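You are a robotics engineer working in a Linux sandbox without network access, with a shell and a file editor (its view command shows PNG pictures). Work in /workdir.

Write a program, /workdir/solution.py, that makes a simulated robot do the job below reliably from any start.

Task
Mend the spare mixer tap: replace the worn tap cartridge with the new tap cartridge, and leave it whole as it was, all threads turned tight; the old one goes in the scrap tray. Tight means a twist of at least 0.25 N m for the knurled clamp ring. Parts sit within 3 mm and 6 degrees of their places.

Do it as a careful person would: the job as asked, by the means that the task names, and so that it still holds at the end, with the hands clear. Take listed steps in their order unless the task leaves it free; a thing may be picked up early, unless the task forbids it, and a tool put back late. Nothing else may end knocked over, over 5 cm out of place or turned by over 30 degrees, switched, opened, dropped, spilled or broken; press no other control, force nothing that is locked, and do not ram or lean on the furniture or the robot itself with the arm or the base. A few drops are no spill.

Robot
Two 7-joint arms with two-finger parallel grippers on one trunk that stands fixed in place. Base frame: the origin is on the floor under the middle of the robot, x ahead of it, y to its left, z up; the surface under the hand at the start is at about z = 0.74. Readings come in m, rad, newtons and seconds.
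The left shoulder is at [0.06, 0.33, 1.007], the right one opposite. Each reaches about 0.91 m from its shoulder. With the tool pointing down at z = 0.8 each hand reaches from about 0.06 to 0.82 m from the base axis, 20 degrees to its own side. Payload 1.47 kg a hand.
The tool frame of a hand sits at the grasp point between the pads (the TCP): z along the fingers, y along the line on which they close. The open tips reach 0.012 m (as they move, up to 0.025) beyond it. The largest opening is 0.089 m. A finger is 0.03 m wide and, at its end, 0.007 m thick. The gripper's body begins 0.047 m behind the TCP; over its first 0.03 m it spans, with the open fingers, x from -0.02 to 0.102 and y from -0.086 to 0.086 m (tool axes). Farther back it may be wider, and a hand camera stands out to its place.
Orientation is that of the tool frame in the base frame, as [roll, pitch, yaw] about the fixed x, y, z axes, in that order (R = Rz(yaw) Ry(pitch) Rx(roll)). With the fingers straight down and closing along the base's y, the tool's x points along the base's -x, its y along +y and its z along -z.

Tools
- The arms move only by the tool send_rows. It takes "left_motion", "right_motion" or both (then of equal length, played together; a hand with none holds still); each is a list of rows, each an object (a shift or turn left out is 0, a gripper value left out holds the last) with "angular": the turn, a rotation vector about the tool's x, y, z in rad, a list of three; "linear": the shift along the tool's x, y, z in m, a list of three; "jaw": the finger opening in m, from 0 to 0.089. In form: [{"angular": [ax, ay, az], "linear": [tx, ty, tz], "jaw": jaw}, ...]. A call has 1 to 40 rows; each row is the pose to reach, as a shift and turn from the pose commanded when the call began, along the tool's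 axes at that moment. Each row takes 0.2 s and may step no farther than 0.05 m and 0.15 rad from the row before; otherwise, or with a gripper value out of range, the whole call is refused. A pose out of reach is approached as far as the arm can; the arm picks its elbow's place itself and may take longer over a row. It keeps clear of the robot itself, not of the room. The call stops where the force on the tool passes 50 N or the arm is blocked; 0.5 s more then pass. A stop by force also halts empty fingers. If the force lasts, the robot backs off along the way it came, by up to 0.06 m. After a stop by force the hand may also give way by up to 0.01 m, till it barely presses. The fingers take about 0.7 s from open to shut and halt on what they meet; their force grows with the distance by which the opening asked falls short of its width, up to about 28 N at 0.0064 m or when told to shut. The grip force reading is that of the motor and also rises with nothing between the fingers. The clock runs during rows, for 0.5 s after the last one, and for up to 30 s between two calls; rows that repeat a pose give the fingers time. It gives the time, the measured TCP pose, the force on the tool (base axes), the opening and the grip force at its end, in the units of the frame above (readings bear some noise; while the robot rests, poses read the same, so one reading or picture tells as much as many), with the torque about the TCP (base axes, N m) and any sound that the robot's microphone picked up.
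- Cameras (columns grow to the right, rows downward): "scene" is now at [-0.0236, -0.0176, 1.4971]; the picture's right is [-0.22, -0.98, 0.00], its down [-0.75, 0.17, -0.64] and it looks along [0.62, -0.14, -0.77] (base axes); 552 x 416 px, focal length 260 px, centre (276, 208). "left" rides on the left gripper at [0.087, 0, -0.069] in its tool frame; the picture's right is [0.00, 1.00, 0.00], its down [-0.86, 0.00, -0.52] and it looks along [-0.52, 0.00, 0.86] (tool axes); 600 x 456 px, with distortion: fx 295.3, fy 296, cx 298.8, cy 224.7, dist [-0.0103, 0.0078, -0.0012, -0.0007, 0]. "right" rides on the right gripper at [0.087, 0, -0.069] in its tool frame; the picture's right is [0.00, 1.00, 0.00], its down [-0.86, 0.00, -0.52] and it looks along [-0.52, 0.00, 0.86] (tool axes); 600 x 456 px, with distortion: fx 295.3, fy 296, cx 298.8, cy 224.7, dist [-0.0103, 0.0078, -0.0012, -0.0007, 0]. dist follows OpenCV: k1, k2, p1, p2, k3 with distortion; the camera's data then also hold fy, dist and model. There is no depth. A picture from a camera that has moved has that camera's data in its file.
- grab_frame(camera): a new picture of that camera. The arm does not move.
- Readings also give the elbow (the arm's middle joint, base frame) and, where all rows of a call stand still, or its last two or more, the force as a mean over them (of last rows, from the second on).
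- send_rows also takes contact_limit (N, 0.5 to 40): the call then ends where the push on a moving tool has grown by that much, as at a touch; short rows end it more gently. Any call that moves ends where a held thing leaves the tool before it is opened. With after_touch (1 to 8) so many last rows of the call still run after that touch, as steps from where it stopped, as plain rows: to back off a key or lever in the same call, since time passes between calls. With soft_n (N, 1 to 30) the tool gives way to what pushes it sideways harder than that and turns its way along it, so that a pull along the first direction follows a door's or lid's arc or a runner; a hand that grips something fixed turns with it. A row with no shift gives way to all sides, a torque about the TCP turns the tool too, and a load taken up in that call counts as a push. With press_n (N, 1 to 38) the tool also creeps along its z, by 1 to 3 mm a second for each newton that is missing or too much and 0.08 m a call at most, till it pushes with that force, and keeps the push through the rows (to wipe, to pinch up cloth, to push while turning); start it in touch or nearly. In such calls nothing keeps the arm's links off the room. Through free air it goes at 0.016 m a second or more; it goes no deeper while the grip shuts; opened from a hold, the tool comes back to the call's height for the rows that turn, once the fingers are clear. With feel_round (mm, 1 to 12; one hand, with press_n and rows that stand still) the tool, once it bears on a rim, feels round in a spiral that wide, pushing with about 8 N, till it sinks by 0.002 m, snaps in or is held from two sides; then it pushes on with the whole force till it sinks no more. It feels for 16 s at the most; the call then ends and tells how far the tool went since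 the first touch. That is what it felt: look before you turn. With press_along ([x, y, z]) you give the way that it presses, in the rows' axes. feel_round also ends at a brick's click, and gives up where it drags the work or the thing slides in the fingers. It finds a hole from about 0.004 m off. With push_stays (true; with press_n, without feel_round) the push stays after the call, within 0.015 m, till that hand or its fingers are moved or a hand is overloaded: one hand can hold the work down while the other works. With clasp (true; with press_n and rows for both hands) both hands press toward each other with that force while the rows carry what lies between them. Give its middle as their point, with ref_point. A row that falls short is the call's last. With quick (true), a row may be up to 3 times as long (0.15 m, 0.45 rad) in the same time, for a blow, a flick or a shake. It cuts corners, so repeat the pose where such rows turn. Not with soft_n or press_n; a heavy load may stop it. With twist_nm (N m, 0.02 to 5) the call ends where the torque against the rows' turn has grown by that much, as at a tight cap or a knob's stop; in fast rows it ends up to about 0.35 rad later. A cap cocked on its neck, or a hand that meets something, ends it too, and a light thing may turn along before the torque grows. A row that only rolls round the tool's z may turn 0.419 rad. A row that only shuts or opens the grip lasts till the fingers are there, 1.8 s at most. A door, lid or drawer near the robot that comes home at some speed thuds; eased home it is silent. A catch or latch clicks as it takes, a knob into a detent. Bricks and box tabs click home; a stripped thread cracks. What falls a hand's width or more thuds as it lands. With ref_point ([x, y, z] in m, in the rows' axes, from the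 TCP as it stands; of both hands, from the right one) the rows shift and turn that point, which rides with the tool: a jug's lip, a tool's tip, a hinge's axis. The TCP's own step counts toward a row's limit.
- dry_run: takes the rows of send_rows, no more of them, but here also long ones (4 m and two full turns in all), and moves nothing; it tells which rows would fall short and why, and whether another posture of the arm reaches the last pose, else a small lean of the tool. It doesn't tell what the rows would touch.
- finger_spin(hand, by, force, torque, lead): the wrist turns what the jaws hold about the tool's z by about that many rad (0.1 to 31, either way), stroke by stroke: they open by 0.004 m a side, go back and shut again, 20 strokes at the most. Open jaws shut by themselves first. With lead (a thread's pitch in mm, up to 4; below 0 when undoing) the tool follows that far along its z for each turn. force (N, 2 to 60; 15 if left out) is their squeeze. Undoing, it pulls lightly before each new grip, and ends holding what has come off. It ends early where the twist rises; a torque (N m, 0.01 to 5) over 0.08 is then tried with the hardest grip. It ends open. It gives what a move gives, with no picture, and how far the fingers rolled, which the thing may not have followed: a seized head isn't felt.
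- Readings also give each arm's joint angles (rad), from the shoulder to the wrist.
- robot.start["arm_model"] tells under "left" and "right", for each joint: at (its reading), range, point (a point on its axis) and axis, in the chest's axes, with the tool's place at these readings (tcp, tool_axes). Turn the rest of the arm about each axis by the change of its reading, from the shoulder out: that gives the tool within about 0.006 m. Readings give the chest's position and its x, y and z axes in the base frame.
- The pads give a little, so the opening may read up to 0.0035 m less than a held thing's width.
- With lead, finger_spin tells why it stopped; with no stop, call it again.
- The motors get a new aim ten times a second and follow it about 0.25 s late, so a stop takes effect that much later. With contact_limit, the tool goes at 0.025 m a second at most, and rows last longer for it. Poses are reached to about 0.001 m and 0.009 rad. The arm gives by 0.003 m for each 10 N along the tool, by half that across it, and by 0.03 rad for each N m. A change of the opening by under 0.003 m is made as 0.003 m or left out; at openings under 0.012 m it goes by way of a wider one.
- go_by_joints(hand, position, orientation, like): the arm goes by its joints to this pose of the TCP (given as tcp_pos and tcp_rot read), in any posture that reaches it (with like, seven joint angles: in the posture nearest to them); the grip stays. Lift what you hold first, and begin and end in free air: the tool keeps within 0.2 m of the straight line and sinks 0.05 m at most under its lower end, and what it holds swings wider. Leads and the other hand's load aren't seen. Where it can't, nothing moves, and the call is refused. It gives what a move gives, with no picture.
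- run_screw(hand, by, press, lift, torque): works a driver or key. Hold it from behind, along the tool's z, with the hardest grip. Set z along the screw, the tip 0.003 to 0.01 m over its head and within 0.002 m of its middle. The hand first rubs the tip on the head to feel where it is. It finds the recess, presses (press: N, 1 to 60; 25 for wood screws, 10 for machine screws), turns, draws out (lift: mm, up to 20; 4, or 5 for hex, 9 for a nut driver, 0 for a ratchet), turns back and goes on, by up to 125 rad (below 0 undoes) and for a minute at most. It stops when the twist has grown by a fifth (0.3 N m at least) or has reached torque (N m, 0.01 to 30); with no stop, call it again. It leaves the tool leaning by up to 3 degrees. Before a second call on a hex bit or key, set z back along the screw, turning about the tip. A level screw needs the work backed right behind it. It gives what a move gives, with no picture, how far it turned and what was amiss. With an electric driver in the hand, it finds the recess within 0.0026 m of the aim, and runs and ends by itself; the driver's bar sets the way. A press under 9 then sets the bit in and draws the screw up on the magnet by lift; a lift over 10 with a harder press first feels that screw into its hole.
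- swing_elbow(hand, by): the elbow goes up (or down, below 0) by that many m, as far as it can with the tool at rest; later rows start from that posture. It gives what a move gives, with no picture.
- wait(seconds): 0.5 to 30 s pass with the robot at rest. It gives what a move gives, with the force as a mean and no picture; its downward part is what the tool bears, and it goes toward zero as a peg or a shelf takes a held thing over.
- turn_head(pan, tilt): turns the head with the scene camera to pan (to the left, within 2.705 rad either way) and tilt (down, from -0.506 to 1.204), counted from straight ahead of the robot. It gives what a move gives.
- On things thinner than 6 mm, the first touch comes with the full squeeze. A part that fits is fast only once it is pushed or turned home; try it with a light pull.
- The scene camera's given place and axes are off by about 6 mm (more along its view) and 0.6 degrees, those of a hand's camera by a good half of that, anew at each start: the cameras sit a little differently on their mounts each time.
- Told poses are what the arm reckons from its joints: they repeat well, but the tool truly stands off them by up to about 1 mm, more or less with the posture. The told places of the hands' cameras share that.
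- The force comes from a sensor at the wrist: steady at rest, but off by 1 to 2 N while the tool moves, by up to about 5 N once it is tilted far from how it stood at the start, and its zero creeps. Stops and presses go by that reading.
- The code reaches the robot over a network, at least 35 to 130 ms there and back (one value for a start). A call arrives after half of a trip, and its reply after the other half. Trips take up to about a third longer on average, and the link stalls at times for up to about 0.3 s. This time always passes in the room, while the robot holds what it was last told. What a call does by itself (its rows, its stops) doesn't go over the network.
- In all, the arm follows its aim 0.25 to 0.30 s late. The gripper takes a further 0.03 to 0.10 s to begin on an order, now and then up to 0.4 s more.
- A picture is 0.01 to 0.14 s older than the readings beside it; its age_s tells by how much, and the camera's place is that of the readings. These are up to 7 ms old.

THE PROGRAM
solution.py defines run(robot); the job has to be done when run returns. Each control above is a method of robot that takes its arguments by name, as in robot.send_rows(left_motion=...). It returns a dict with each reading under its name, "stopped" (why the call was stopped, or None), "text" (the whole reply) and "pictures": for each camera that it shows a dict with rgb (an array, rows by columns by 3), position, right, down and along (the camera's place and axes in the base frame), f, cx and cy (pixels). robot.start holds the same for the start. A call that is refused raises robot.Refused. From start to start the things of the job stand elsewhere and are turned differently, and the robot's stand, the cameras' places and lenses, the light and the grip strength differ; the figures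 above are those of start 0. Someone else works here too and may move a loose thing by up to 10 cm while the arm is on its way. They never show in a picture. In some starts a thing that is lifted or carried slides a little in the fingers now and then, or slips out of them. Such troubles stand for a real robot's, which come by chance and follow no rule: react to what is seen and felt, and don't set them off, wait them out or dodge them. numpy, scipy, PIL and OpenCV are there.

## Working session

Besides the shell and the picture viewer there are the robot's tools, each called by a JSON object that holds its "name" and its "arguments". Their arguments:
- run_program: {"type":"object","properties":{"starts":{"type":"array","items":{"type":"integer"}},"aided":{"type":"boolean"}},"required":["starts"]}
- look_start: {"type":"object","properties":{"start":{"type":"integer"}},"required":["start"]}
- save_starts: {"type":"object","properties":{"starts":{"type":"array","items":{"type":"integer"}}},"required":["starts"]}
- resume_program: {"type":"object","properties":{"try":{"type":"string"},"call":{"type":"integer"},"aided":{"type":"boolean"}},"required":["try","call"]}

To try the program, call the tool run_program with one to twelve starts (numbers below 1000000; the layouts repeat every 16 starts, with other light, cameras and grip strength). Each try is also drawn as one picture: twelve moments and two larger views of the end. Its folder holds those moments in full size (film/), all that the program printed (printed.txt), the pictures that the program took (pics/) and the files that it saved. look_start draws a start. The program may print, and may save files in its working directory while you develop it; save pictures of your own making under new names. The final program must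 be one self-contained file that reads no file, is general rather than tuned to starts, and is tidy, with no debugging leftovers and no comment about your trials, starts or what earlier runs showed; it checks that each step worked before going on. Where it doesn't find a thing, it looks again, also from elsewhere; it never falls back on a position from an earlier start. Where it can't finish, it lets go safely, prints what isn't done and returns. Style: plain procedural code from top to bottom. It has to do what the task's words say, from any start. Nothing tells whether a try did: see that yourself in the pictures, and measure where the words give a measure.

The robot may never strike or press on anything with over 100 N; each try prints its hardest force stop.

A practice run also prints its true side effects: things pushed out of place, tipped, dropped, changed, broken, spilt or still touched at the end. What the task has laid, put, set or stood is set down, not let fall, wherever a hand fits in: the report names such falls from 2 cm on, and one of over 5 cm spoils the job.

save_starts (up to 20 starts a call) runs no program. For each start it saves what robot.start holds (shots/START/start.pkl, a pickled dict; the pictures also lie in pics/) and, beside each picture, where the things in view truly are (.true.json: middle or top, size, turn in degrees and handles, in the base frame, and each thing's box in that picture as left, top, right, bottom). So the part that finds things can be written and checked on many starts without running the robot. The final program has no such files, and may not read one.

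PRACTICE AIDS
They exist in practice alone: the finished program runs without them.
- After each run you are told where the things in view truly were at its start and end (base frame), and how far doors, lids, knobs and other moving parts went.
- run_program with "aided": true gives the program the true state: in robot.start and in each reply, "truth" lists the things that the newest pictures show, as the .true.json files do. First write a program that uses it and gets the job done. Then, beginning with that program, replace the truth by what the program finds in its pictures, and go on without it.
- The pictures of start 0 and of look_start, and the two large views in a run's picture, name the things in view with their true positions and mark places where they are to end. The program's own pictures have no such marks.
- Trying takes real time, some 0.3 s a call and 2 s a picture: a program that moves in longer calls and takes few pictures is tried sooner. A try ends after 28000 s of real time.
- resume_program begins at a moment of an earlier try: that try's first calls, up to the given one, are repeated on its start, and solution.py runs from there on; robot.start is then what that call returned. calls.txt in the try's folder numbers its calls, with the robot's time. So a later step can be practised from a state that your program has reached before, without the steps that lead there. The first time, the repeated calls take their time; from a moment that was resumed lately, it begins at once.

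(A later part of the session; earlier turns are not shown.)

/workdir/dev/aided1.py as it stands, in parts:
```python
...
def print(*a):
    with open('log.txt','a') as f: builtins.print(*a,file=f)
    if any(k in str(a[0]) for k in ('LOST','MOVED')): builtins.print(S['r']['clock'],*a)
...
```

```bash
cd /workdir; ls runs/014_start17; grep -h -A1 rolled runs/014_start*/log.txt | cut -c1-150 | head -120; sed -n 1,5p runs/014_start17/calls.txt | cut -c1-300
```

```text
calls.txt
film
film.png
log.pkl
log.txt
pics
printed.txt
solution.py
rolled 5.886921905584122 [0.6, 0.1, -0.1] [0.35, -0.14, 0.01] None
rolled 10.773843811168245 [0.6, 0.0, 0.4] [0.0, 0.06, 0.0] None
rolled 15.660765716752367 [-2.2, 0.4, -1.9] [-0.04, 0.0, 0.01] False
rolled 20.54768762233649 [-0.4, -0.2, -0.9] [0.03, -0.06, -0.01] True
178 lifted knurled clamp ring in hand [ 0.8  0.  16. ] yaw 22 tilt 1 w 0.0408 g 27.9
--
rolled 5.886921905584122 [4.1, -2.0, -0.8] [0.04, -0.1, -0.04] None
rolled 10.773843811168245 [2.3, -1.6, -1.1] [-0.01, -0.01, -0.03] None
rolled 15.660765716752367 [1.6, -2.5, -0.2] [-0.06, -0.06, -0.03] False
rolled 20.54768762233649 [6.5, -1.3, -4.1] [-0.07, -0.13, 0.0] True
190 lifted knurled clamp ring in hand [ 2.5  0.9 15.9] yaw 22 tilt 0 w 0.0407 g 28.3
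--
rolled 5.886921905584122 [-2.3, 1.8, 0.3] [0.28, -0.1, -0.04] None
rolled 10.773843811168245 [-2.7, 1.5, 0.6] [0.09, -0.12, -0.04] None
rolled 15.660765716752367 [-0.5, 0.6, -0.6] [0.06, -0.06, 0.01] False
rolled 20.54768762233649 [-2.3, 1.7, -2.5] [0.08, -0.02, -0.01] True
189 lifted knurled clamp ring in hand [-0.2 -0.2 15.8] yaw 21 tilt 1 w 0.0408 g 28.1
--
rolled 5.886921905584122 [3.5, -0.4, -2.0] [0.02, -0.19, -0.02] None
rolled 10.773843811168245 [3.1, -1.4, -0.9] [0.08, 0.01, -0.06] None
rolled 15.660765716752367 [3.3, -0.7, -1.5] [-0.03, -0.08, 0.02] False
rolled 20.54768762233649 [1.9, -2.4, -2.2] [0.01, -0.13, -0.01] True
178 lifted knurled clamp ring in hand [ 1.6  0.6 16.7] yaw 20 tilt 0 w 0.0407 g 28.0
--
rolled 5.886921905584122 [-0.9, 2.8, 0.3] [0.25, -0.05, -0.03] None
rolled 10.773843811168245 [-1.0, 1.3, 3.0] [-0.07, 0.01, -0.03] None
rolled 15.660765716752367 [-0.6, 1.6, 0.4] [-0.03, -0.01, 0.03] False
rolled 20.54768762233649 [-2.8, 2.7, -1.5] [-0.01, 0.06, 0.01] True
185 lifted knurled clamp ring in hand [-0.6 -0.3 15.1] yaw 20 tilt 0 w 0.0409 g 27.9
--
rolled 5.886921905584122 [0.4, 2.4, -0.1] [-0.02, 0.01, 0.01] None
rolled 10.773843811168245 [-1.9, 4.0, 0.9] [0.23, 0.09, -0.03] None
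rolled 15.660765716752367 [-0.4, 1.9, -1.8] [0.08, -0.1, -0.03] True
   STOP 166.7 stopped in row 4 (left hand): the arm was blocked; the commanded pose is now the measured one
--
rolled 5.886921905584122 [0.3, 2.6, 0.7] [-0.09, 0.34, -0.04] None
rolled 10.773843811168245 [-0.4, 0.6, -0.6] [-0.03, -0.05, -0.03] None
rolled 15.660765716752367 [-0.6, 1.5, -0.6] [0.04, -0.03, 0.02] False
rolled 20.54768762233649 [1.2, 2.7, -2.5] [0.02, -0.08, -0.01] True
183 lifted knurled clamp ring in hand [-1.1 -0.9 16.1] yaw 67 tilt 0 w 0.0408 g 28.3
--
rolled 5.886921905584122 [2.7, 1.0, -0.5] [-0.15, 0.05, 0.03] None
rolled 10.773843811168245 [-0.7, 2.5, 1.0] [0.0, 0.04, -0.04] None
rolled 15.660765716752367 [-0.2, 0.0, -0.6] [0.01, 0.06, 0.04] False
rolled 20.54768762233649 [0.6, 0.1, -0.3] [-0.02, 0.09, 0.0] True
179 lifted knurled clamp ring in hand [ 0.1 -0.1 17.2] yaw 73 tilt 0 w 0.0411 g 27.9
--
rolled 5.886921905584122 [-0.1, -0.4, 1.3] [-0.27, 0.16, -0.02] None
rolled 10.773843811168245 [0.3, -0.4, 0.3] [0.01, 0.0, 0.0] None
rolled 15.660765716752367 [0.1, -0.4, -0.6] [0.06, 0.02, 0.03] False
rolled 20.54768762233649 [0.0, -0.4, -1.0] [0.08, -0.01, 0.0] True
191 lifted knurled clamp ring in hand [-0.9  0.1 15.9] yaw 21 tilt 0 w 0.0406 g 27.8
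--
rolled 5.886921905584122 [-1.7, -3.7, 0.1] [-0.13, -0.05, -0.04] None
rolled 10.773843811168245 [1.1, -4.1, -1.0] [-0.23, 0.02, -0.04] None
rolled 15.660765716752367 [0.5, -2.7, -0.8] [-0.05, 0.02, 0.0] False
rolled 20.54768762233649 [2.0, -5.1, -2.1] [-0.1, -0.02, -0.01] True
177 lifted knurled clamp ring in hand [ 1.1  0.7 16.3] yaw 74 tilt 0 w 0.0412 g 28.0
--
rolled 5.886921905584122 [-1.0, 0.4, -0.5] [0.11, 0.04, -0.05] None
rolled 10.773843811168245 [-0.1, 0.5, -0.2] [-0.05, -0.01, -0.02] None
rolled 15.660765716752367 [-0.7, 0.5, -1.2] [-0.07, -0.03, 0.03] False
rolled 20.54768762233649 [-0.6, 3.7, -2.1] [0.03, -0.06, 0.0] True
187 lifted knurled clamp ring in hand [-0.9 -0.1 16.6] yaw 21 tilt 0 w 0.0407 g 28.1
--
rolled 5.886921905584122 [2.7, 0.3, -0.2] [-0.09, -0.16, -0.04] None
rolled 10.773843811168245 [0.3, -0.1, 0.0] [-0.03, 0.01, 0.01] None
rolled 15.660765716752367 [0.7, 0.0, -0.3] [-0.01, 0.03, 0.04] False
rolled 20.54768762233649 [0.4, 0.0, -0.8] [-0.03, 0.05, 0.0] True
186 lifted knurled clamp ring in hand [ 0.1  0.7 16.6] yaw 22 tilt 0 w 0.0408 g 27.7
1 1.8 s go_by_joints
2 3.3 s go_by_joints
3 3.4 s grab_frame
4 3.5 s grab_frame
5 3.5 s grab_frame
```

```bash
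cd /workdir; cat > dev/slides.py <<'E'
import re,glob,sys,numpy as np
for f in sorted(glob.glob('runs/01[34]_start*/log.txt')+glob.glob('runs/013_start*/printed.txt')):
    if 'start17' in f: continue
    prev=None
    for l in open(f):
        m=re.match(r'(\d+) (seated|lifted|at spot|down|gripped|at tap|fitted) (.*) in hand \[(.*)\] yaw (\S+) tilt (\S+) w (\S+)',l)
        if not m: continue
        d=np.array(m[4].split(),float)
        if prev and prev[1]==m[3] and m[2] not in('seated','gripped'):
            if np.abs(d-prev[2]).max()>1.8 or abs(int(m[6])-prev[3])>2: print(f.split('/')[1],m[1],prev[0],'->',m[2],m[3],np.round(d-prev[2],1),'tilt',prev[3],m[6],'w',m[7])
        prev=(m[2],m[3],d,int(m[6]))
E
python3 dev/slides.py; grep -h "MOVED\|LOST" runs/01[34]_start*/log.txt runs/013*/printed.txt | cut -c1-330
```

```text
013_start0 283 seated -> lifted knurled clamp ring [-0.6 -1.  66.9] tilt 0 0 w 0.0619
013_start0 287 lifted -> at spot knurled clamp ring [-149.4  191.    -0.8] tilt 0 0 w 0.0619
013_start0 290 at spot -> down knurled clamp ring [  -0.2    0.3 -107.3] tilt 0 0 w 0.0619
013_start0 303 seated -> lifted slip washer [-0.9  0.9 52.9] tilt 0 0 w 0.0412
013_start0 306 lifted -> at spot slip washer [ 21.  269.7   0.5] tilt 0 0 w 0.0412
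013_start0 310 at spot -> down slip washer [-4.000e-01  1.000e-01 -1.186e+02] tilt 0 0 w 0.0412
013_start0 394 gripped -> lifted knurled clamp ring [-6.000e-01  1.000e-01  1.529e+02] tilt 0 0 w 0.0245
013_start0 397 lifted -> at tap knurled clamp ring [ -18.  -268.6    1.3] tilt 0 0 w 0.0245
013_start0 400 at tap -> fitted knurled clamp ring [ -2.4 -41.5   6.1] tilt 0 0 w 0.0245
013_start0 417 gripped -> lifted heat stop ring [ 0.8 -0.4  2.6] tilt 0 0 w 0.0268
013_start2 32 seated -> lifted tap handle [146.  108.4 137.1] tilt 2 29 w 0.0081
013_start2 34 lifted -> at spot tap handle [-134.2  -49.4   31.6] tilt 29 0 w 0.0
013_start3 285 seated -> lifted knurled clamp ring [-1.4  1.5 66.2] tilt 0 0 w 0.062
013_start3 289 lifted -> at spot knurled clamp ring [ 160.5 -151.9    0.8] tilt 0 0 w 0.062
013_start3 292 at spot -> down knurled clamp ring [  -0.2    0.5 -106.5] tilt 0 0 w 0.062
013_start3 306 seated -> lifted slip washer [ 0.7  0.4 54.2] tilt 0 0 w 0.0407
013_start3 308 lifted -> at spot slip washer [-1.506e+02 -2.298e+02 -1.000e-01] tilt 0 0 w 0.0407
013_start3 312 at spot -> down slip washer [  -0.3   -0.2 -118.3] tilt 0 0 w 0.0407
013_start4 310 seated -> lifted knurled clamp ring [ 0.   1.1 66. ] tilt 0 0 w 0.0624
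013_start4 313 lifted -> at spot knurled clamp ring [2.108e+02 1.084e+02 1.000e-01] tilt 0 0 w 0.0624
013_start4 317 at spot -> down knurled clamp ring [   0.3    0.5 -106.6] tilt 0 0 w 0.0624
013_start4 330 seated -> lifted slip washer [-0.6  0.1 54. ] tilt 0 0 w 0.0416
013_start4 332 lifted -> at spot slip washer [-159.5  110.2    0. ] tilt 0 0 w 0.0416
013_start4 336 at spot -> down slip washer [  -0.4    0.2 -117.8] tilt 0 0 w 0.0416
013_start6 324 seated -> lifted knurled clamp ring [ 0.7 -0.5 65.7] tilt 0 0 w 0.0616
013_start6 326 lifted -> at spot knurled clamp ring [ 160.5 -150.     0. ] tilt 0 0 w 0.0616
013_start6 330 at spot -> down knurled clamp ring [-5.000e-01  1.000e-01 -1.076e+02] tilt 0 0 w 0.0616
013_start6 344 seated -> lifted slip washer [ 0.  -1.2 54.2] tilt 0 0 w 0.0413
013_start6 346 lifted -> at spot slip washer [   0.5 -220.6   -0.8] tilt 0 0 w 0.0413
013_start6 350 at spot -> down slip washer [  -0.5    1.1 -119.9] tilt 0 0 w 0.0413
013_start6 551 gripped -> lifted tap cover [ 0.2 -0.3  3.6] tilt 0 0 w 0.0484
014_start10 70 seated -> lifted heat stop ring [ 0.7  0.2 -3.9] tilt 0 0 w 0.0268
014_start10 203 at spot -> down slip washer [-0.8 -8.9  4.3] tilt 0 0 w 0.0
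014_start10 216 seated -> lifted worn tap cartridge [-0.1  0.5  7.2] tilt 0 1 w 0.0092
014_start12 190 seated -> lifted knurled clamp ring [3.2 2.2 1.1] tilt 0 0 w 0.0407
014_start12 193 lifted -> at spot knurled clamp ring [-2.1 -1.3  0.9] tilt 0 1 w 0.0407
014_start15 178 seated -> lifted knurled clamp ring [2.8 0.9 1.2] tilt 0 0 w 0.0407
014_start15 242 lifted -> at tap new tap cartridge [-0.8 -2.   0.1] tilt 1 1 w 0.0092
014_start20 301 lifted -> at tap knurled clamp ring [ 0.5 -0.5  3.3] tilt 0 0 w 0.0406
014_start22 245 lifted -> at tap new tap cartridge [ 1.4 -1.9 -0.4] tilt 0 1 w 0.0088
014_start22 436 gripped -> lifted tap cover [-0.1  0.5 91.1] tilt 0 0 w 0.0
014_start22 438 lifted -> at tap tap cover [-89.2 109.5  69.1] tilt 0 0 w 0.0
MOVED late slip washer [ 0.369 -0.08 ] [ 0.307 -0.011] {'name': 'slip washer', 'centre': [0.307, -0.011, 0.742], 'size': [0.029, 0.029, 0.005], 'yaw': -90.0, 'tilt': 0, 'foot_top_z': [0.74, 0.745]}
LOST at tap {'name': 'tap cover', 'centre': [0.491, 0.16, 0.759], 'size': [0.048, 0.048, 0.038], 'yaw': -90.0, 'tilt': 0, 'foot_top_z': [0.74, 0.778]}
LOST {'name': 'tap handle', 'centre': [0.453, -0.068, 0.753], 'size': [0.1, 0.04, 0.026], 'yaw': -167.0, 'tilt': 0, 'foot_top_z': [0.74, 0.766]}
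```

```bash
cd /workdir; cat dev/mont.py dev/crop.py; cat summ.py; python3 summ.py 2>/dev/null | head -60
```

```text
import sys
from PIL import Image
# usage: mont.py out cols scale rot files...
out,cols,scale,rot=sys.argv[1],int(sys.argv[2]),float(sys.argv[3]),int(sys.argv[4])
ims=[Image.open(f).convert('RGB') for f in sys.argv[5:]]
ims=[i.rotate(rot) if rot else i for i in ims]
ims=[i.resize((int(i.width*scale),int(i.height*scale)),Image.LANCZOS) for i in ims]
w=max(i.width for i in ims);h=max(i.height for i in ims)
rows=(len(ims)+cols-1)//cols
m=Image.new('RGB',(w*cols,h*rows))
for k,i in enumerate(ims): m.paste(i,((k%cols)*w,(k//cols)*h))
m.save(out)
import sys
from PIL import Image
# usage: crop.py out cols scale l t r b files...  (box in the 180-rotated picture)
out,cols,scale=sys.argv[1],int(sys.argv[2]),float(sys.argv[3])
box=tuple(int(x) for x in sys.argv[4:8])
ims=[Image.open(f).convert('RGB').rotate(180).crop(box) for f in sys.argv[8:]]
ims=[i.resize((int(i.width*scale),int(i.height*scale)),Image.LANCZOS) for i in ims]
w=max(i.width for i in ims);h=max(i.height for i in ims)
rows=(len(ims)+cols-1)//cols
m=Image.new('RGB',(w*cols,h*rows))
for k,i in enumerate(ims): m.paste(i,((k%cols)*w,(k//cols)*h))
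m.save(out)
import json,pickle,glob,sys
for s in range(16):
    d=pickle.load(open(f'shots/{s}/start.pkl','rb'))
    th={}
    for c in ['scene','right','left']:
        for t in json.load(open(f'shots/{s}/pics/000_{c}.true.json'))['things']:
            th[t['name']]=t
    print('---',s,d['left_tcp_pos'],d['right_tcp_pos'],d['head pan, tilt'],d['chest position'],d['chest axes'][0])
    for n,t in th.items():
        print('   ',n,t.get('centre',t.get('top')),t['size'],t['yaw'],t.get('tilt'),t.get('foot_top_z'))
--- 0 [0.3689, 0.1292, 1.1537] [0.3997, -0.2328, 1.0853] [-0.22, 0.88] [0.0002, 0.0, 1.0069] [1.0, 0.0004, 0.0]
    new tap cartridge [0.48, 0.002, 0.777] [0.026, 0.029, 0.074] 27.0 0 [0.74, 0.814]
    tap handle [0.65, -0.06, 0.887] [0.1, 0.04, 0.026] -90.0 2 [0.873, 0.902]
    tap cover [0.65, -0.03, 0.854] [0.048, 0.048, 0.038] -90.0 0 [0.835, 0.874]
    tap scrap [0.545, -0.205, 0.744] [0.084, 0.084] -90.0 None None
    scrap tray [0.545, -0.205, 0.751] [0.09, 0.09, 0.022] -90.0 0 [0.74, 0.762]
    valve knob [0.53, 0.215, 0.751] [0.027, 0.027, 0.023] -90.0 0 [0.74, 0.763]
    swivel spout [0.522, 0.36, 0.815] [0.023, 0.068, 0.13] -90.0 0 [0.75, 0.88]
--- 1 [0.3347, 0.2031, 1.1474] [0.3825, -0.0841, 1.1457] [0.225, 0.799] [0.0001, -0.0001, 1.007] [1.0, 0.0, 0.0]
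    new tap cartridge [0.582, 0.121, 0.777] [0.026, 0.029, 0.074] -150.0 0 [0.74, 0.814]
    tap handle [0.7, 0.09, 0.887] [0.1, 0.04, 0.026] -90.0 2 [0.873, 0.902]
    tap cover [0.7, 0.12, 0.854] [0.048, 0.048, 0.038] -90.0 0 [0.835, 0.874]
    tap scrap [0.574, 0.224, 0.744] [0.084, 0.084] 78.0 None None
--- 2 [0.3297, 0.2127, 1.1654] [0.3775, -0.1042, 1.1031] [0.293, 0.867] [0.0002, -0.0001, 1.007] [1.0, 0.0004, 0.0]
    new tap cartridge [0.467, 0.174, 0.777] [0.026, 0.029, 0.074] 94.0 0 [0.74, 0.814]
    tap handle [0.65, 0.09, 0.887] [0.1, 0.04, 0.026] -90.0 2 [0.873, 0.902]
    tap cover [0.65, 0.12, 0.854] [0.048, 0.048, 0.038] -90.0 0 [0.835, 0.874]
    tap scrap [0.555, 0.075, 0.744] [0.084, 0.084] 8.0 None None
    scrap tray [0.555, 0.075, 0.751] [0.09, 0.09, 0.022] 8.0 0 [0.74, 0.762]
--- 3 [0.3562, 0.1614, 1.0941] [0.3768, -0.1066, 1.0941] [-0.141, 0.956] [-0.0001, 0.0001, 1.007] [1.0, 0.0004, 0.0]
    new tap cartridge [0.371, 0.125, 0.777] [0.026, 0.029, 0.074] 147.0 0 [0.74, 0.814]
    tap handle [0.6, 0.04, 0.887] [0.1, 0.04, 0.026] -90.0 2 [0.873, 0.902]
    tap cover [0.6, 0.07, 0.854] [0.048, 0.048, 0.038] -90.0 0 [0.835, 0.874]
    tap scrap [0.495, -0.105, 0.744] [0.084, 0.084] -90.0 None None
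    scrap tray [0.495, -0.105, 0.751] [0.09, 0.09, 0.022] -90.0 0 [0.74, 0.762]
    valve knob [0.48, 0.315, 0.751] [0.027, 0.027, 0.023] -90.0 0 [0.74, 0.763]
    sediment cartridge [0.565, 0.315, 0.78] [0.033, 0.033, 0.08] -90.0 0 [0.74, 0.82]
    carbon cartridge [0.52, 0.385, 0.78] [0.033, 0.033, 0.08] -90.0 0 [0.74, 0.82]
    swivel spout [0.472, 0.46, 0.815] [0.023, 0.068, 0.13] -90.0 0 [0.75, 0.88]
--- 4 [0.3633, 0.1466, 1.0933] [0.4116, -0.2119, 1.0698] [-0.145, 0.93] [0.0, -0.0002, 1.0069] [1.0, 0.0004, 0.0]
    new tap cartridge [0.372, 0.021, 0.777] [0.026, 0.029, 0.074] -44.0 0 [0.74, 0.814]
    tap handle [0.6, -0.11, 0.887] [0.1, 0.04, 0.026] -90.0 2 [0.873, 0.902]
    tap cover [0.6, -0.08, 0.854] [0.048, 0.048, 0.038] -90.0 0 [0.835, 0.874]
    tap scrap [0.496, -0.042, 0.744] [0.084, 0.084] -54.0 None None
    swivel spout [0.472, 0.31, 0.815] [0.023, 0.068, 0.13] -90.0 0 [0.75, 0.88]
    carbon cartridge [0.52, 0.235, 0.78] [0.033, 0.033, 0.08] -90.0 0 [0.74, 0.82]
    valve knob [0.48, 0.165, 0.751] [0.027, 0.027, 0.023] -90.0 0 [0.74, 0.763]
    sediment cartridge [0.565, 0.165, 0.78] [0.033, 0.033, 0.08] -90.0 0 [0.74, 0.82]
    scrap tray [0.496, -0.042, 0.751] [0.09, 0.09, 0.022] -54.0 0 [0.74, 0.762]
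    mineral cartridge [0.61, 0.235, 0.78] [0.033, 0.033, 0.08] -90.0 0 [0.74, 0.82]
    housing seal [0.495, 0.375, 0.758] [0.053, 0.053, 0.005] -90.0 0 [0.756, 0.761]
--- 5 [0.374, 0.1164, 1.14] [0.3673, -0.1364, 1.1256] [0.044, 0.848] [-0.0, -0.0002, 1.007] [1.0, 0.0, 0.0]
    new tap cartridge [0.664, 0.103, 0.777] [0.026, 0.029, 0.074] -103.0 0 [0.74, 0.814]
    tap handle [0.65, -0.06, 0.887] [0.1, 0.04, 0.026] -90.0 2 [0.873, 0.902]
    tap cover [0.65, -0.03, 0.854] [0.048, 0.048, 0.038] -90.0 0 [0.835, 0.874]
    tap scrap [0.537, 0.01, 0.744] [0.084, 0.084] 139.0 None None
    valve knob [0.53, 0.215, 0.751] [0.027, 0.027, 0.023] -90.0 0 [0.74, 0.763]
    swivel spout [0.522, 0.36, 0.815] [0.023, 0.068, 0.13] -90.0 0 [0.75, 0.88]
    scrap tray [0.537, 0.01, 0.751] [0.09, 0.09, 0.022] 139.0 0 [0.74, 0.762]
    carbon cartridge [0.57, 0.285, 0.78] [0.033, 0.033, 0.08] -90.0 0 [0.74, 0.82]
    sediment cartridge [0.615, 0.215, 0.78] [0.033, 0.033, 0.08] -90.0 0 [0.74, 0.82]
--- 6 [0.4225, 0.1893, 1.077] [0.3611, -0.1511, 1.0903] [0.091, 0.922] [-0.0, 0.0002, 1.0069] [1.0, 0.0004, 0.0]
    new tap cartridge [0.415, -0.058, 0.777] [0.026, 0.029, 0.074] 104.0 0 [0.74, 0.814]
    tap handle [0.6, 0.04, 0.887] [0.1, 0.04, 0.026] -90.0 2 [0.873, 0.902]
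    tap cover [0.6, 0.07, 0.854] [0.048, 0.048, 0.038] -90.0 0 [0.835, 0.874]
    tap scrap [0.495, -0.105, 0.744] [0.084, 0.084] -90.0 None None
    sediment cartridge [0.565, 0.315, 0.78] [0.033, 0.033, 0.08] -90.0 0 [0.74, 0.82]
    valve knob [0.48, 0.315, 0.751] [0.027, 0.027, 0.023] -90.0 0 [0.74, 0.763]
    carbon cartridge [0.52, 0.385, 0.78] [0.033, 0.033, 0.08] -90.0 0 [0.74, 0.82]
    scrap tray [0.495, -0.105, 0.751] [0.09, 0.09, 0.022] -90.0 0 [0.74, 0.762]
```

```bash
cd /workdir; cat > dev/ds.py <<'E'
import pickle,glob,numpy as np,cv2
def load(run): return pickle.load(open(f'/workdir/runs/{run}/log.pkl','rb'))
def runs(pat='01[34]'): return sorted(f.split('/')[-2] for f in glob.glob(f'/workdir/runs/{pat}_start*/log.pkl'))
def mont(ims,cols,out,scale=1,labels=None):
    ims=[i if i.ndim==3 else np.dstack([i]*3) for i in ims]
    ims=[cv2.resize(np.ascontiguousarray(np.clip(i,0,255).astype(np.uint8)),None,fx=scale,fy=scale,interpolation=cv2.INTER_CUBIC if scale>1 else cv2.INTER_AREA) for i in ims]
    h=max(i.shape[0] for i in ims);w=max(i.shape[1] for i in ims)
    m=np.zeros((h*((len(ims)+cols-1)//cols),w*cols,3),np.uint8)
    for k,i in enumerate(ims):
        if labels: cv2.putText(i,str(labels[k]),(3,13),0,0.45,(255,255,0),1,cv2.LINE_AA)
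        m[k//cols*h:k//cols*h+i.shape[0],k%cols*w:k%cols*w+i.shape[1]]=i
    cv2.imwrite('/workdir/pics/'+out,m[:,:,::-1])
E
cd dev; python3 -c "
from ds import *
L=load('014_start8')
print([(i,l['tag']) for i,l in enumerate(L)])
print({k:v for k,v in L[0]['pic'].items() if k!='rgb'})
print({k:v for k,v in L[2]['pic'].items() if k!='rgb'})
mont([l['pic']['rgb'][::-1,::-1] if l['hand']!='scene' else l['pic']['rgb'] for l in L[:6]],3,'a.png',1,[l['tag'] for l in L[:6]])
"
```

```text
[(0, 'survey'), (1, 'survey'), (2, 'survey'), (3, 'tap'), (4, 'tap'), (5, 'tap'), (6, 'over tap handle'), (7, 'seated tap handle'), (8, 'held tap handle'), (9, 'held tap handle'), (10, 'down tap handle'), (11, 'parked tap handle'), (12, 'over tap cover'), (13, 'seated tap cover'), (14, 'held tap cover'), (15, 'held tap cover'), (16, 'down tap cover'), (17, 'parked tap cover'), (18, 'over heat stop ring'), (19, 'seated heat stop ring'), (20, 'held heat stop ring'), (21, 'held heat stop ring'), (22, 'down heat stop ring'), (23, 'parked heat stop ring'), (24, 'over knurled clamp ring'), (25, 'seated knurled clamp ring'), (26, 'held knurled clamp ring'), (27, 'held knurled clamp ring'), (28, 'down knurled clamp ring'), (29, 'parked knurled clamp ring'), (30, 'over slip washer'), (31, 'seated slip washer'), (32, 'held slip washer'), (33, 'held slip washer'), (34, 'down slip washer'), (35, 'parked slip washer'), (36, 'over worn tap cartridge'), (37, 'seated worn tap cartridge'), (38, 'held worn tap cartridge'), (39, 'held worn tap cartridge'), (40, 'down worn tap cartridge'), (41, 'parked worn tap cartridge'), (42, 'far new tap cartridge'), (43, 'near new tap cartridge'), (44, 'gripped new tap cartridge'), (45, 'held new tap cartridge'), (46, 'held new tap cartridge'), (47, 'fitted new tap cartridge'),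 (48, 'after new tap cartridge'), (49, 'far slip washer'), (50, 'near slip washer'), (51, 'gripped slip washer'), (52, 'held slip washer'), (53, 'held slip washer'), (54, 'fitted slip washer'), (55, 'after slip washer'), (56, 'far knurled clamp ring'), (57, 'near knurled clamp ring'), (58, 'gripped knurled clamp ring'), (59, 'held knurled clamp ring'), (60, 'held knurled clamp ring'), (61, 'fitted knurled clamp ring'), (62, 'after knurled clamp ring'), (63, 'far heat stop ring'), (64, 'near heat stop ring'), (65, 'gripped heat stop ring'), (66, 'held heat stop ring'), (67, 'held heat stop ring'), (68, 'fitted heat stop ring'), (69, 'after heat stop ring'), (70, 'far tap cover'), (71, 'near tap cover'), (72, 'gripped tap cover'), (73, 'held tap cover'), (74, 'held tap cover'), (75, 'fitted tap cover'), (76, 'after tap cover'), (77, 'far tap handle'), (78, 'near tap handle'), (79, 'gripped tap handle'), (80, 'held tap handle'), (81, 'held tap handle'), (82, 'fitted tap handle'), (83, 'after tap handle')]
{'position': array([0.3332, 0.1703, 1.1497]), 'right': array([0.0054, 1.    , 0.001 ]), 'down': array([ 0.854 , -0.0052,  0.5202]), 'along': array([ 0.5202, -0.002 , -0.854 ]), 'f': 295.3, 'cx': 298.8, 'cy': 224.7, 'fy': 296.0, 'dist': array([-0.0103,  0.0078, -0.0012, -0.0007,  0.    ]), 'model': 'radial', 'age_s': 0.029}
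{'position': array([-0.0242,  0.0017,  1.4937]), 'right': array([ 0.0214, -0.9998,  0.    ]), 'down': array([-0.797 , -0.0171, -0.6038]), 'along': array([ 0.6036,  0.0129, -0.7972]), 'f': 233.6, 'cx': 276.0, 'cy': 208.0, 'age_s': 0.037}
```

View /workdir/pics/a.png

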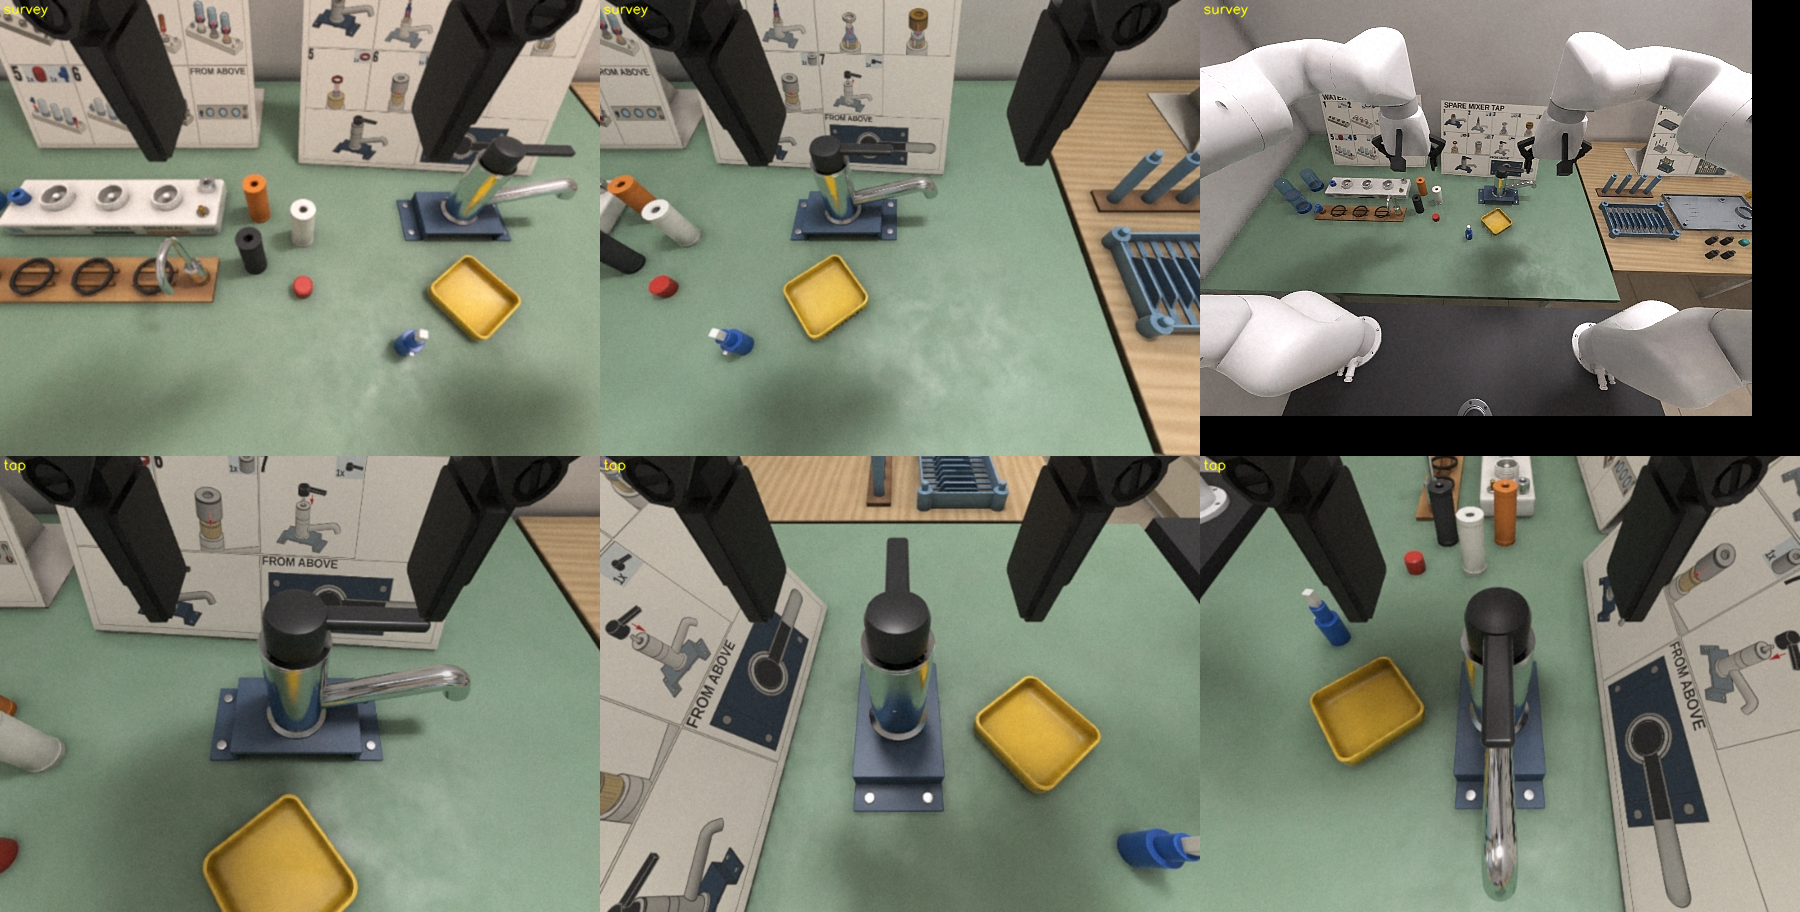

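```bash
cd /workdir/dev; python3 -c "
from ds import *
L=load('014_start8')
S=[l for l in L if l['tag'].split()[0] in('far','near')]
mont([l['pic']['rgb'][::-1,::-1] for l in S],4,'a.png',0.8,[l['tag'] for l in S])
S=[l for l in L if l['tag'].split()[0] in('over','after')]
mont([l['pic']['rgb'][::-1,::-1][60:360,150:450] for l in S],6,'b.png',1.05,[l['tag'] for l in S])
"
```

```text
(no output)
```

View /workdir/pics/a.png

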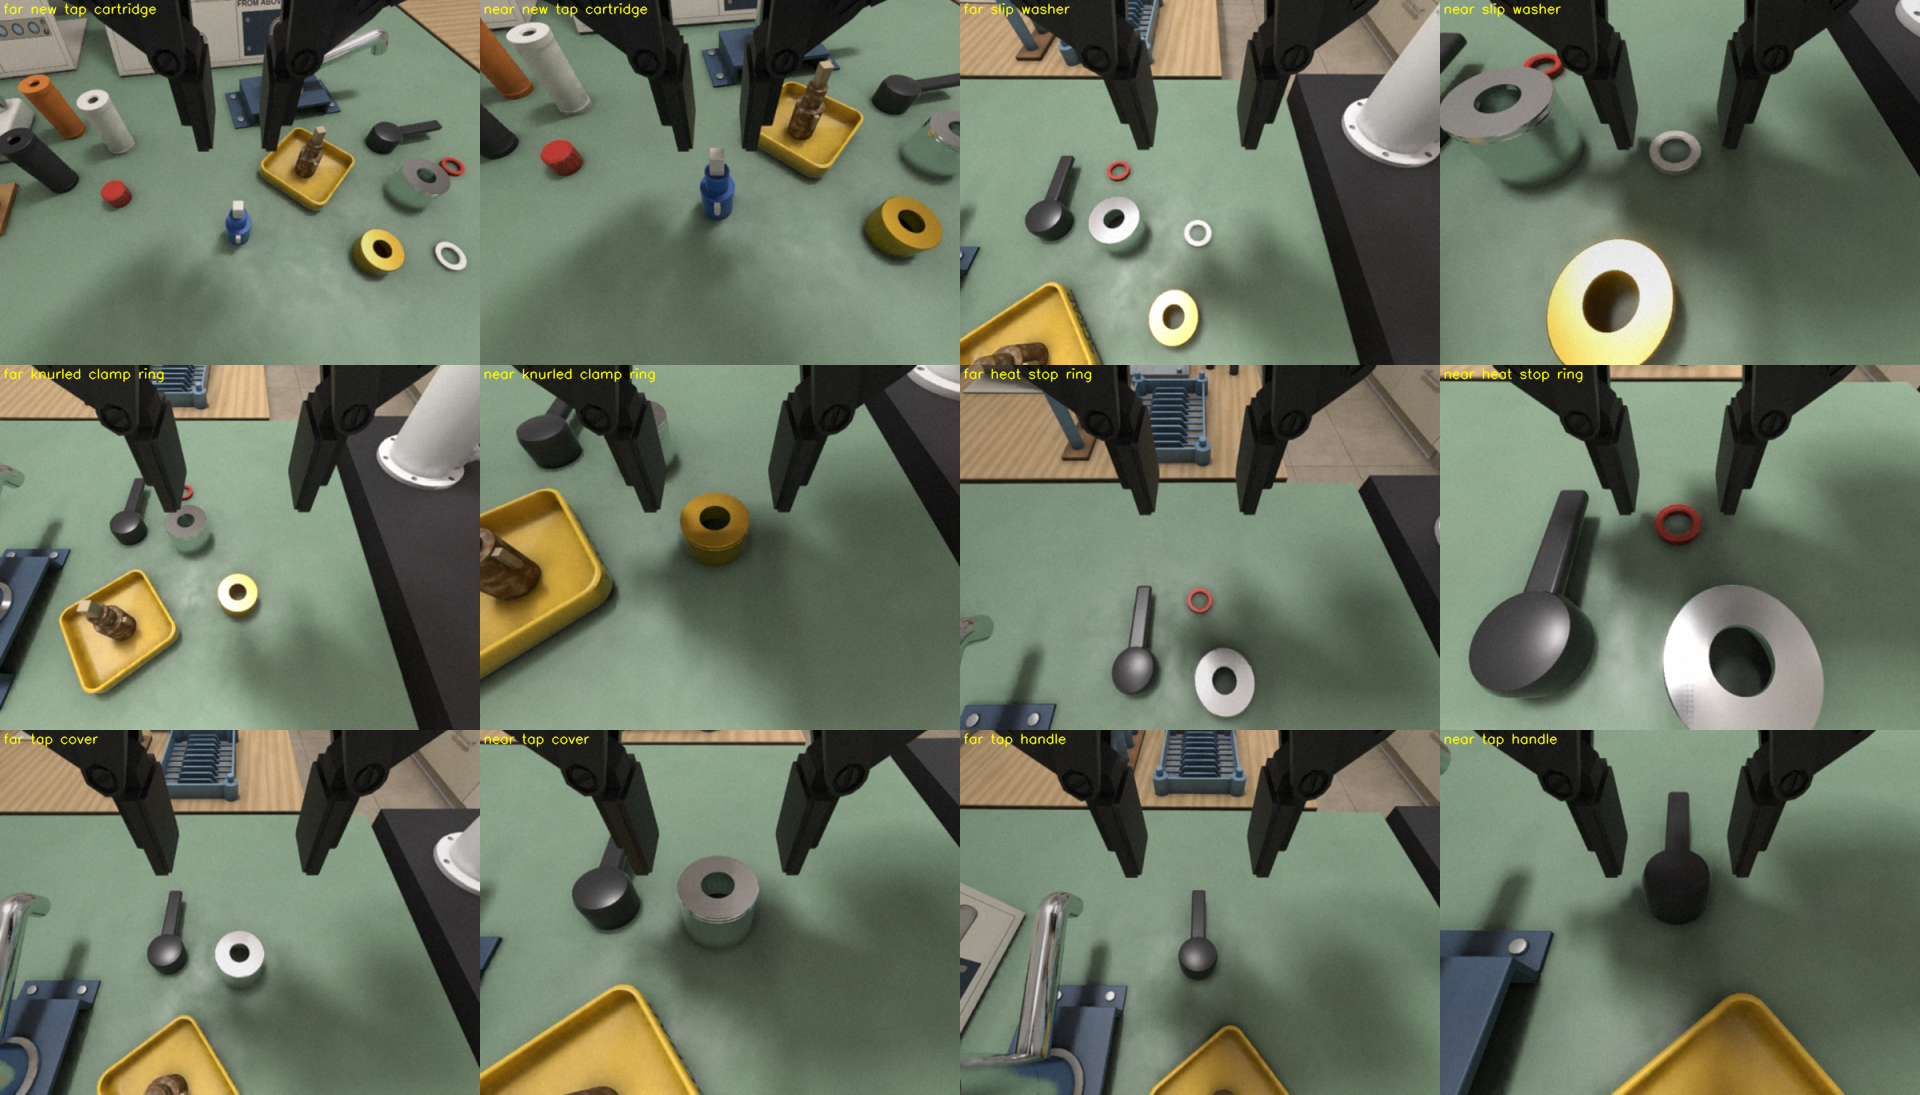

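View /workdir/pics/b.png

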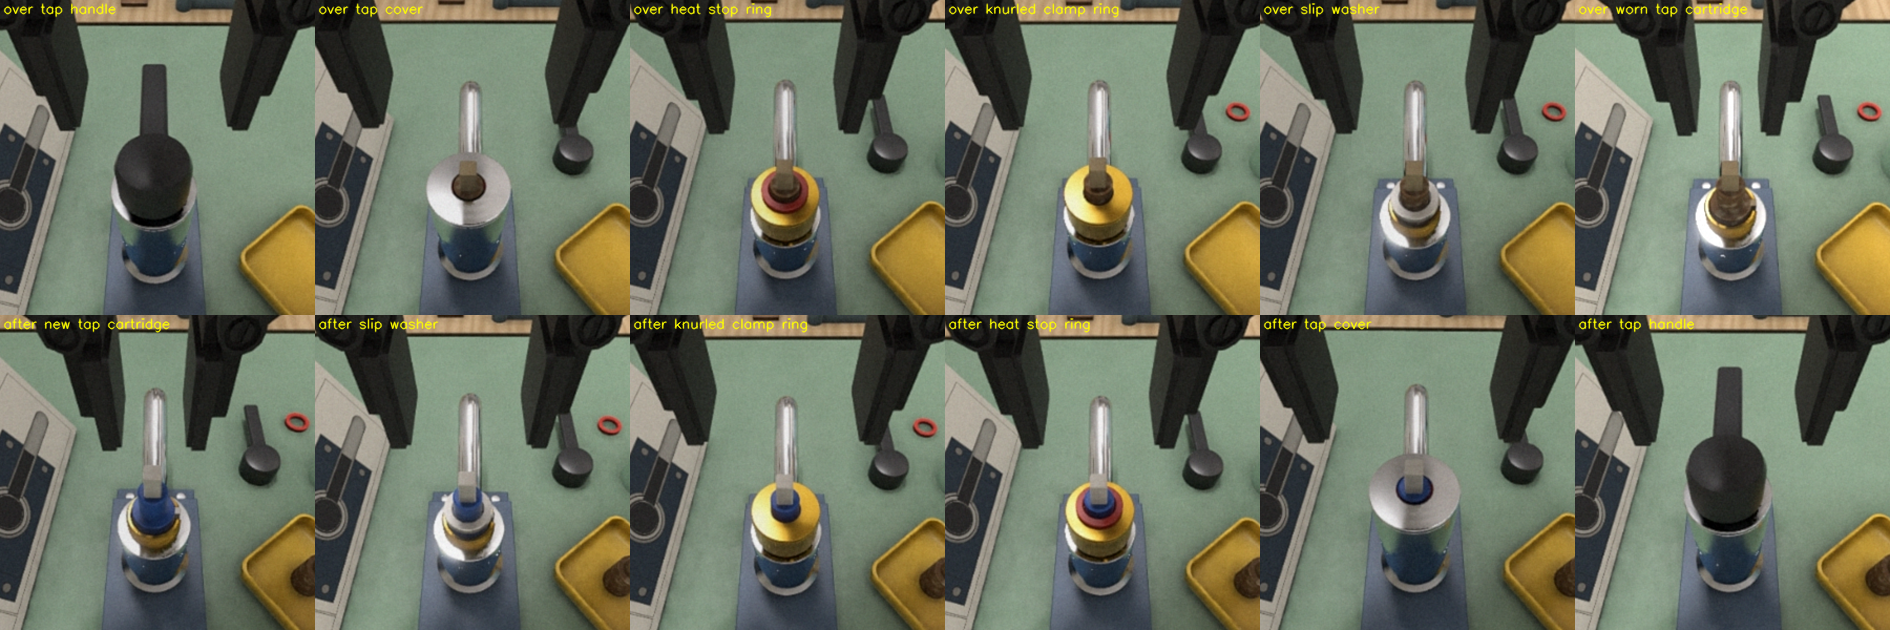

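```bash
cd /workdir/dev; python3 -c "
from ds import *
ims=[];lab=[]
for run in ('014_start8','014_start15','013_start2' ):
  L=load(run)
  S=[l for l in L if l['tag'].split()[0] in('gripped',)]
  ims+=[l['pic']['rgb'][::-1,::-1][40:300,200:400] for l in S]; lab+=[l['tag'] for l in S]
mont(ims[:12],6,'a.png',1.6,lab)
ims=[]
for run in runs():
  L=load(run)
  ims+=[l['pic']['rgb'][::-1,::-1][160:300,255:345] for l in L if l['tag']=='near new tap cartridge']
mont(ims,9,'b.png',2.3)
"
```

```text
(no output)
```

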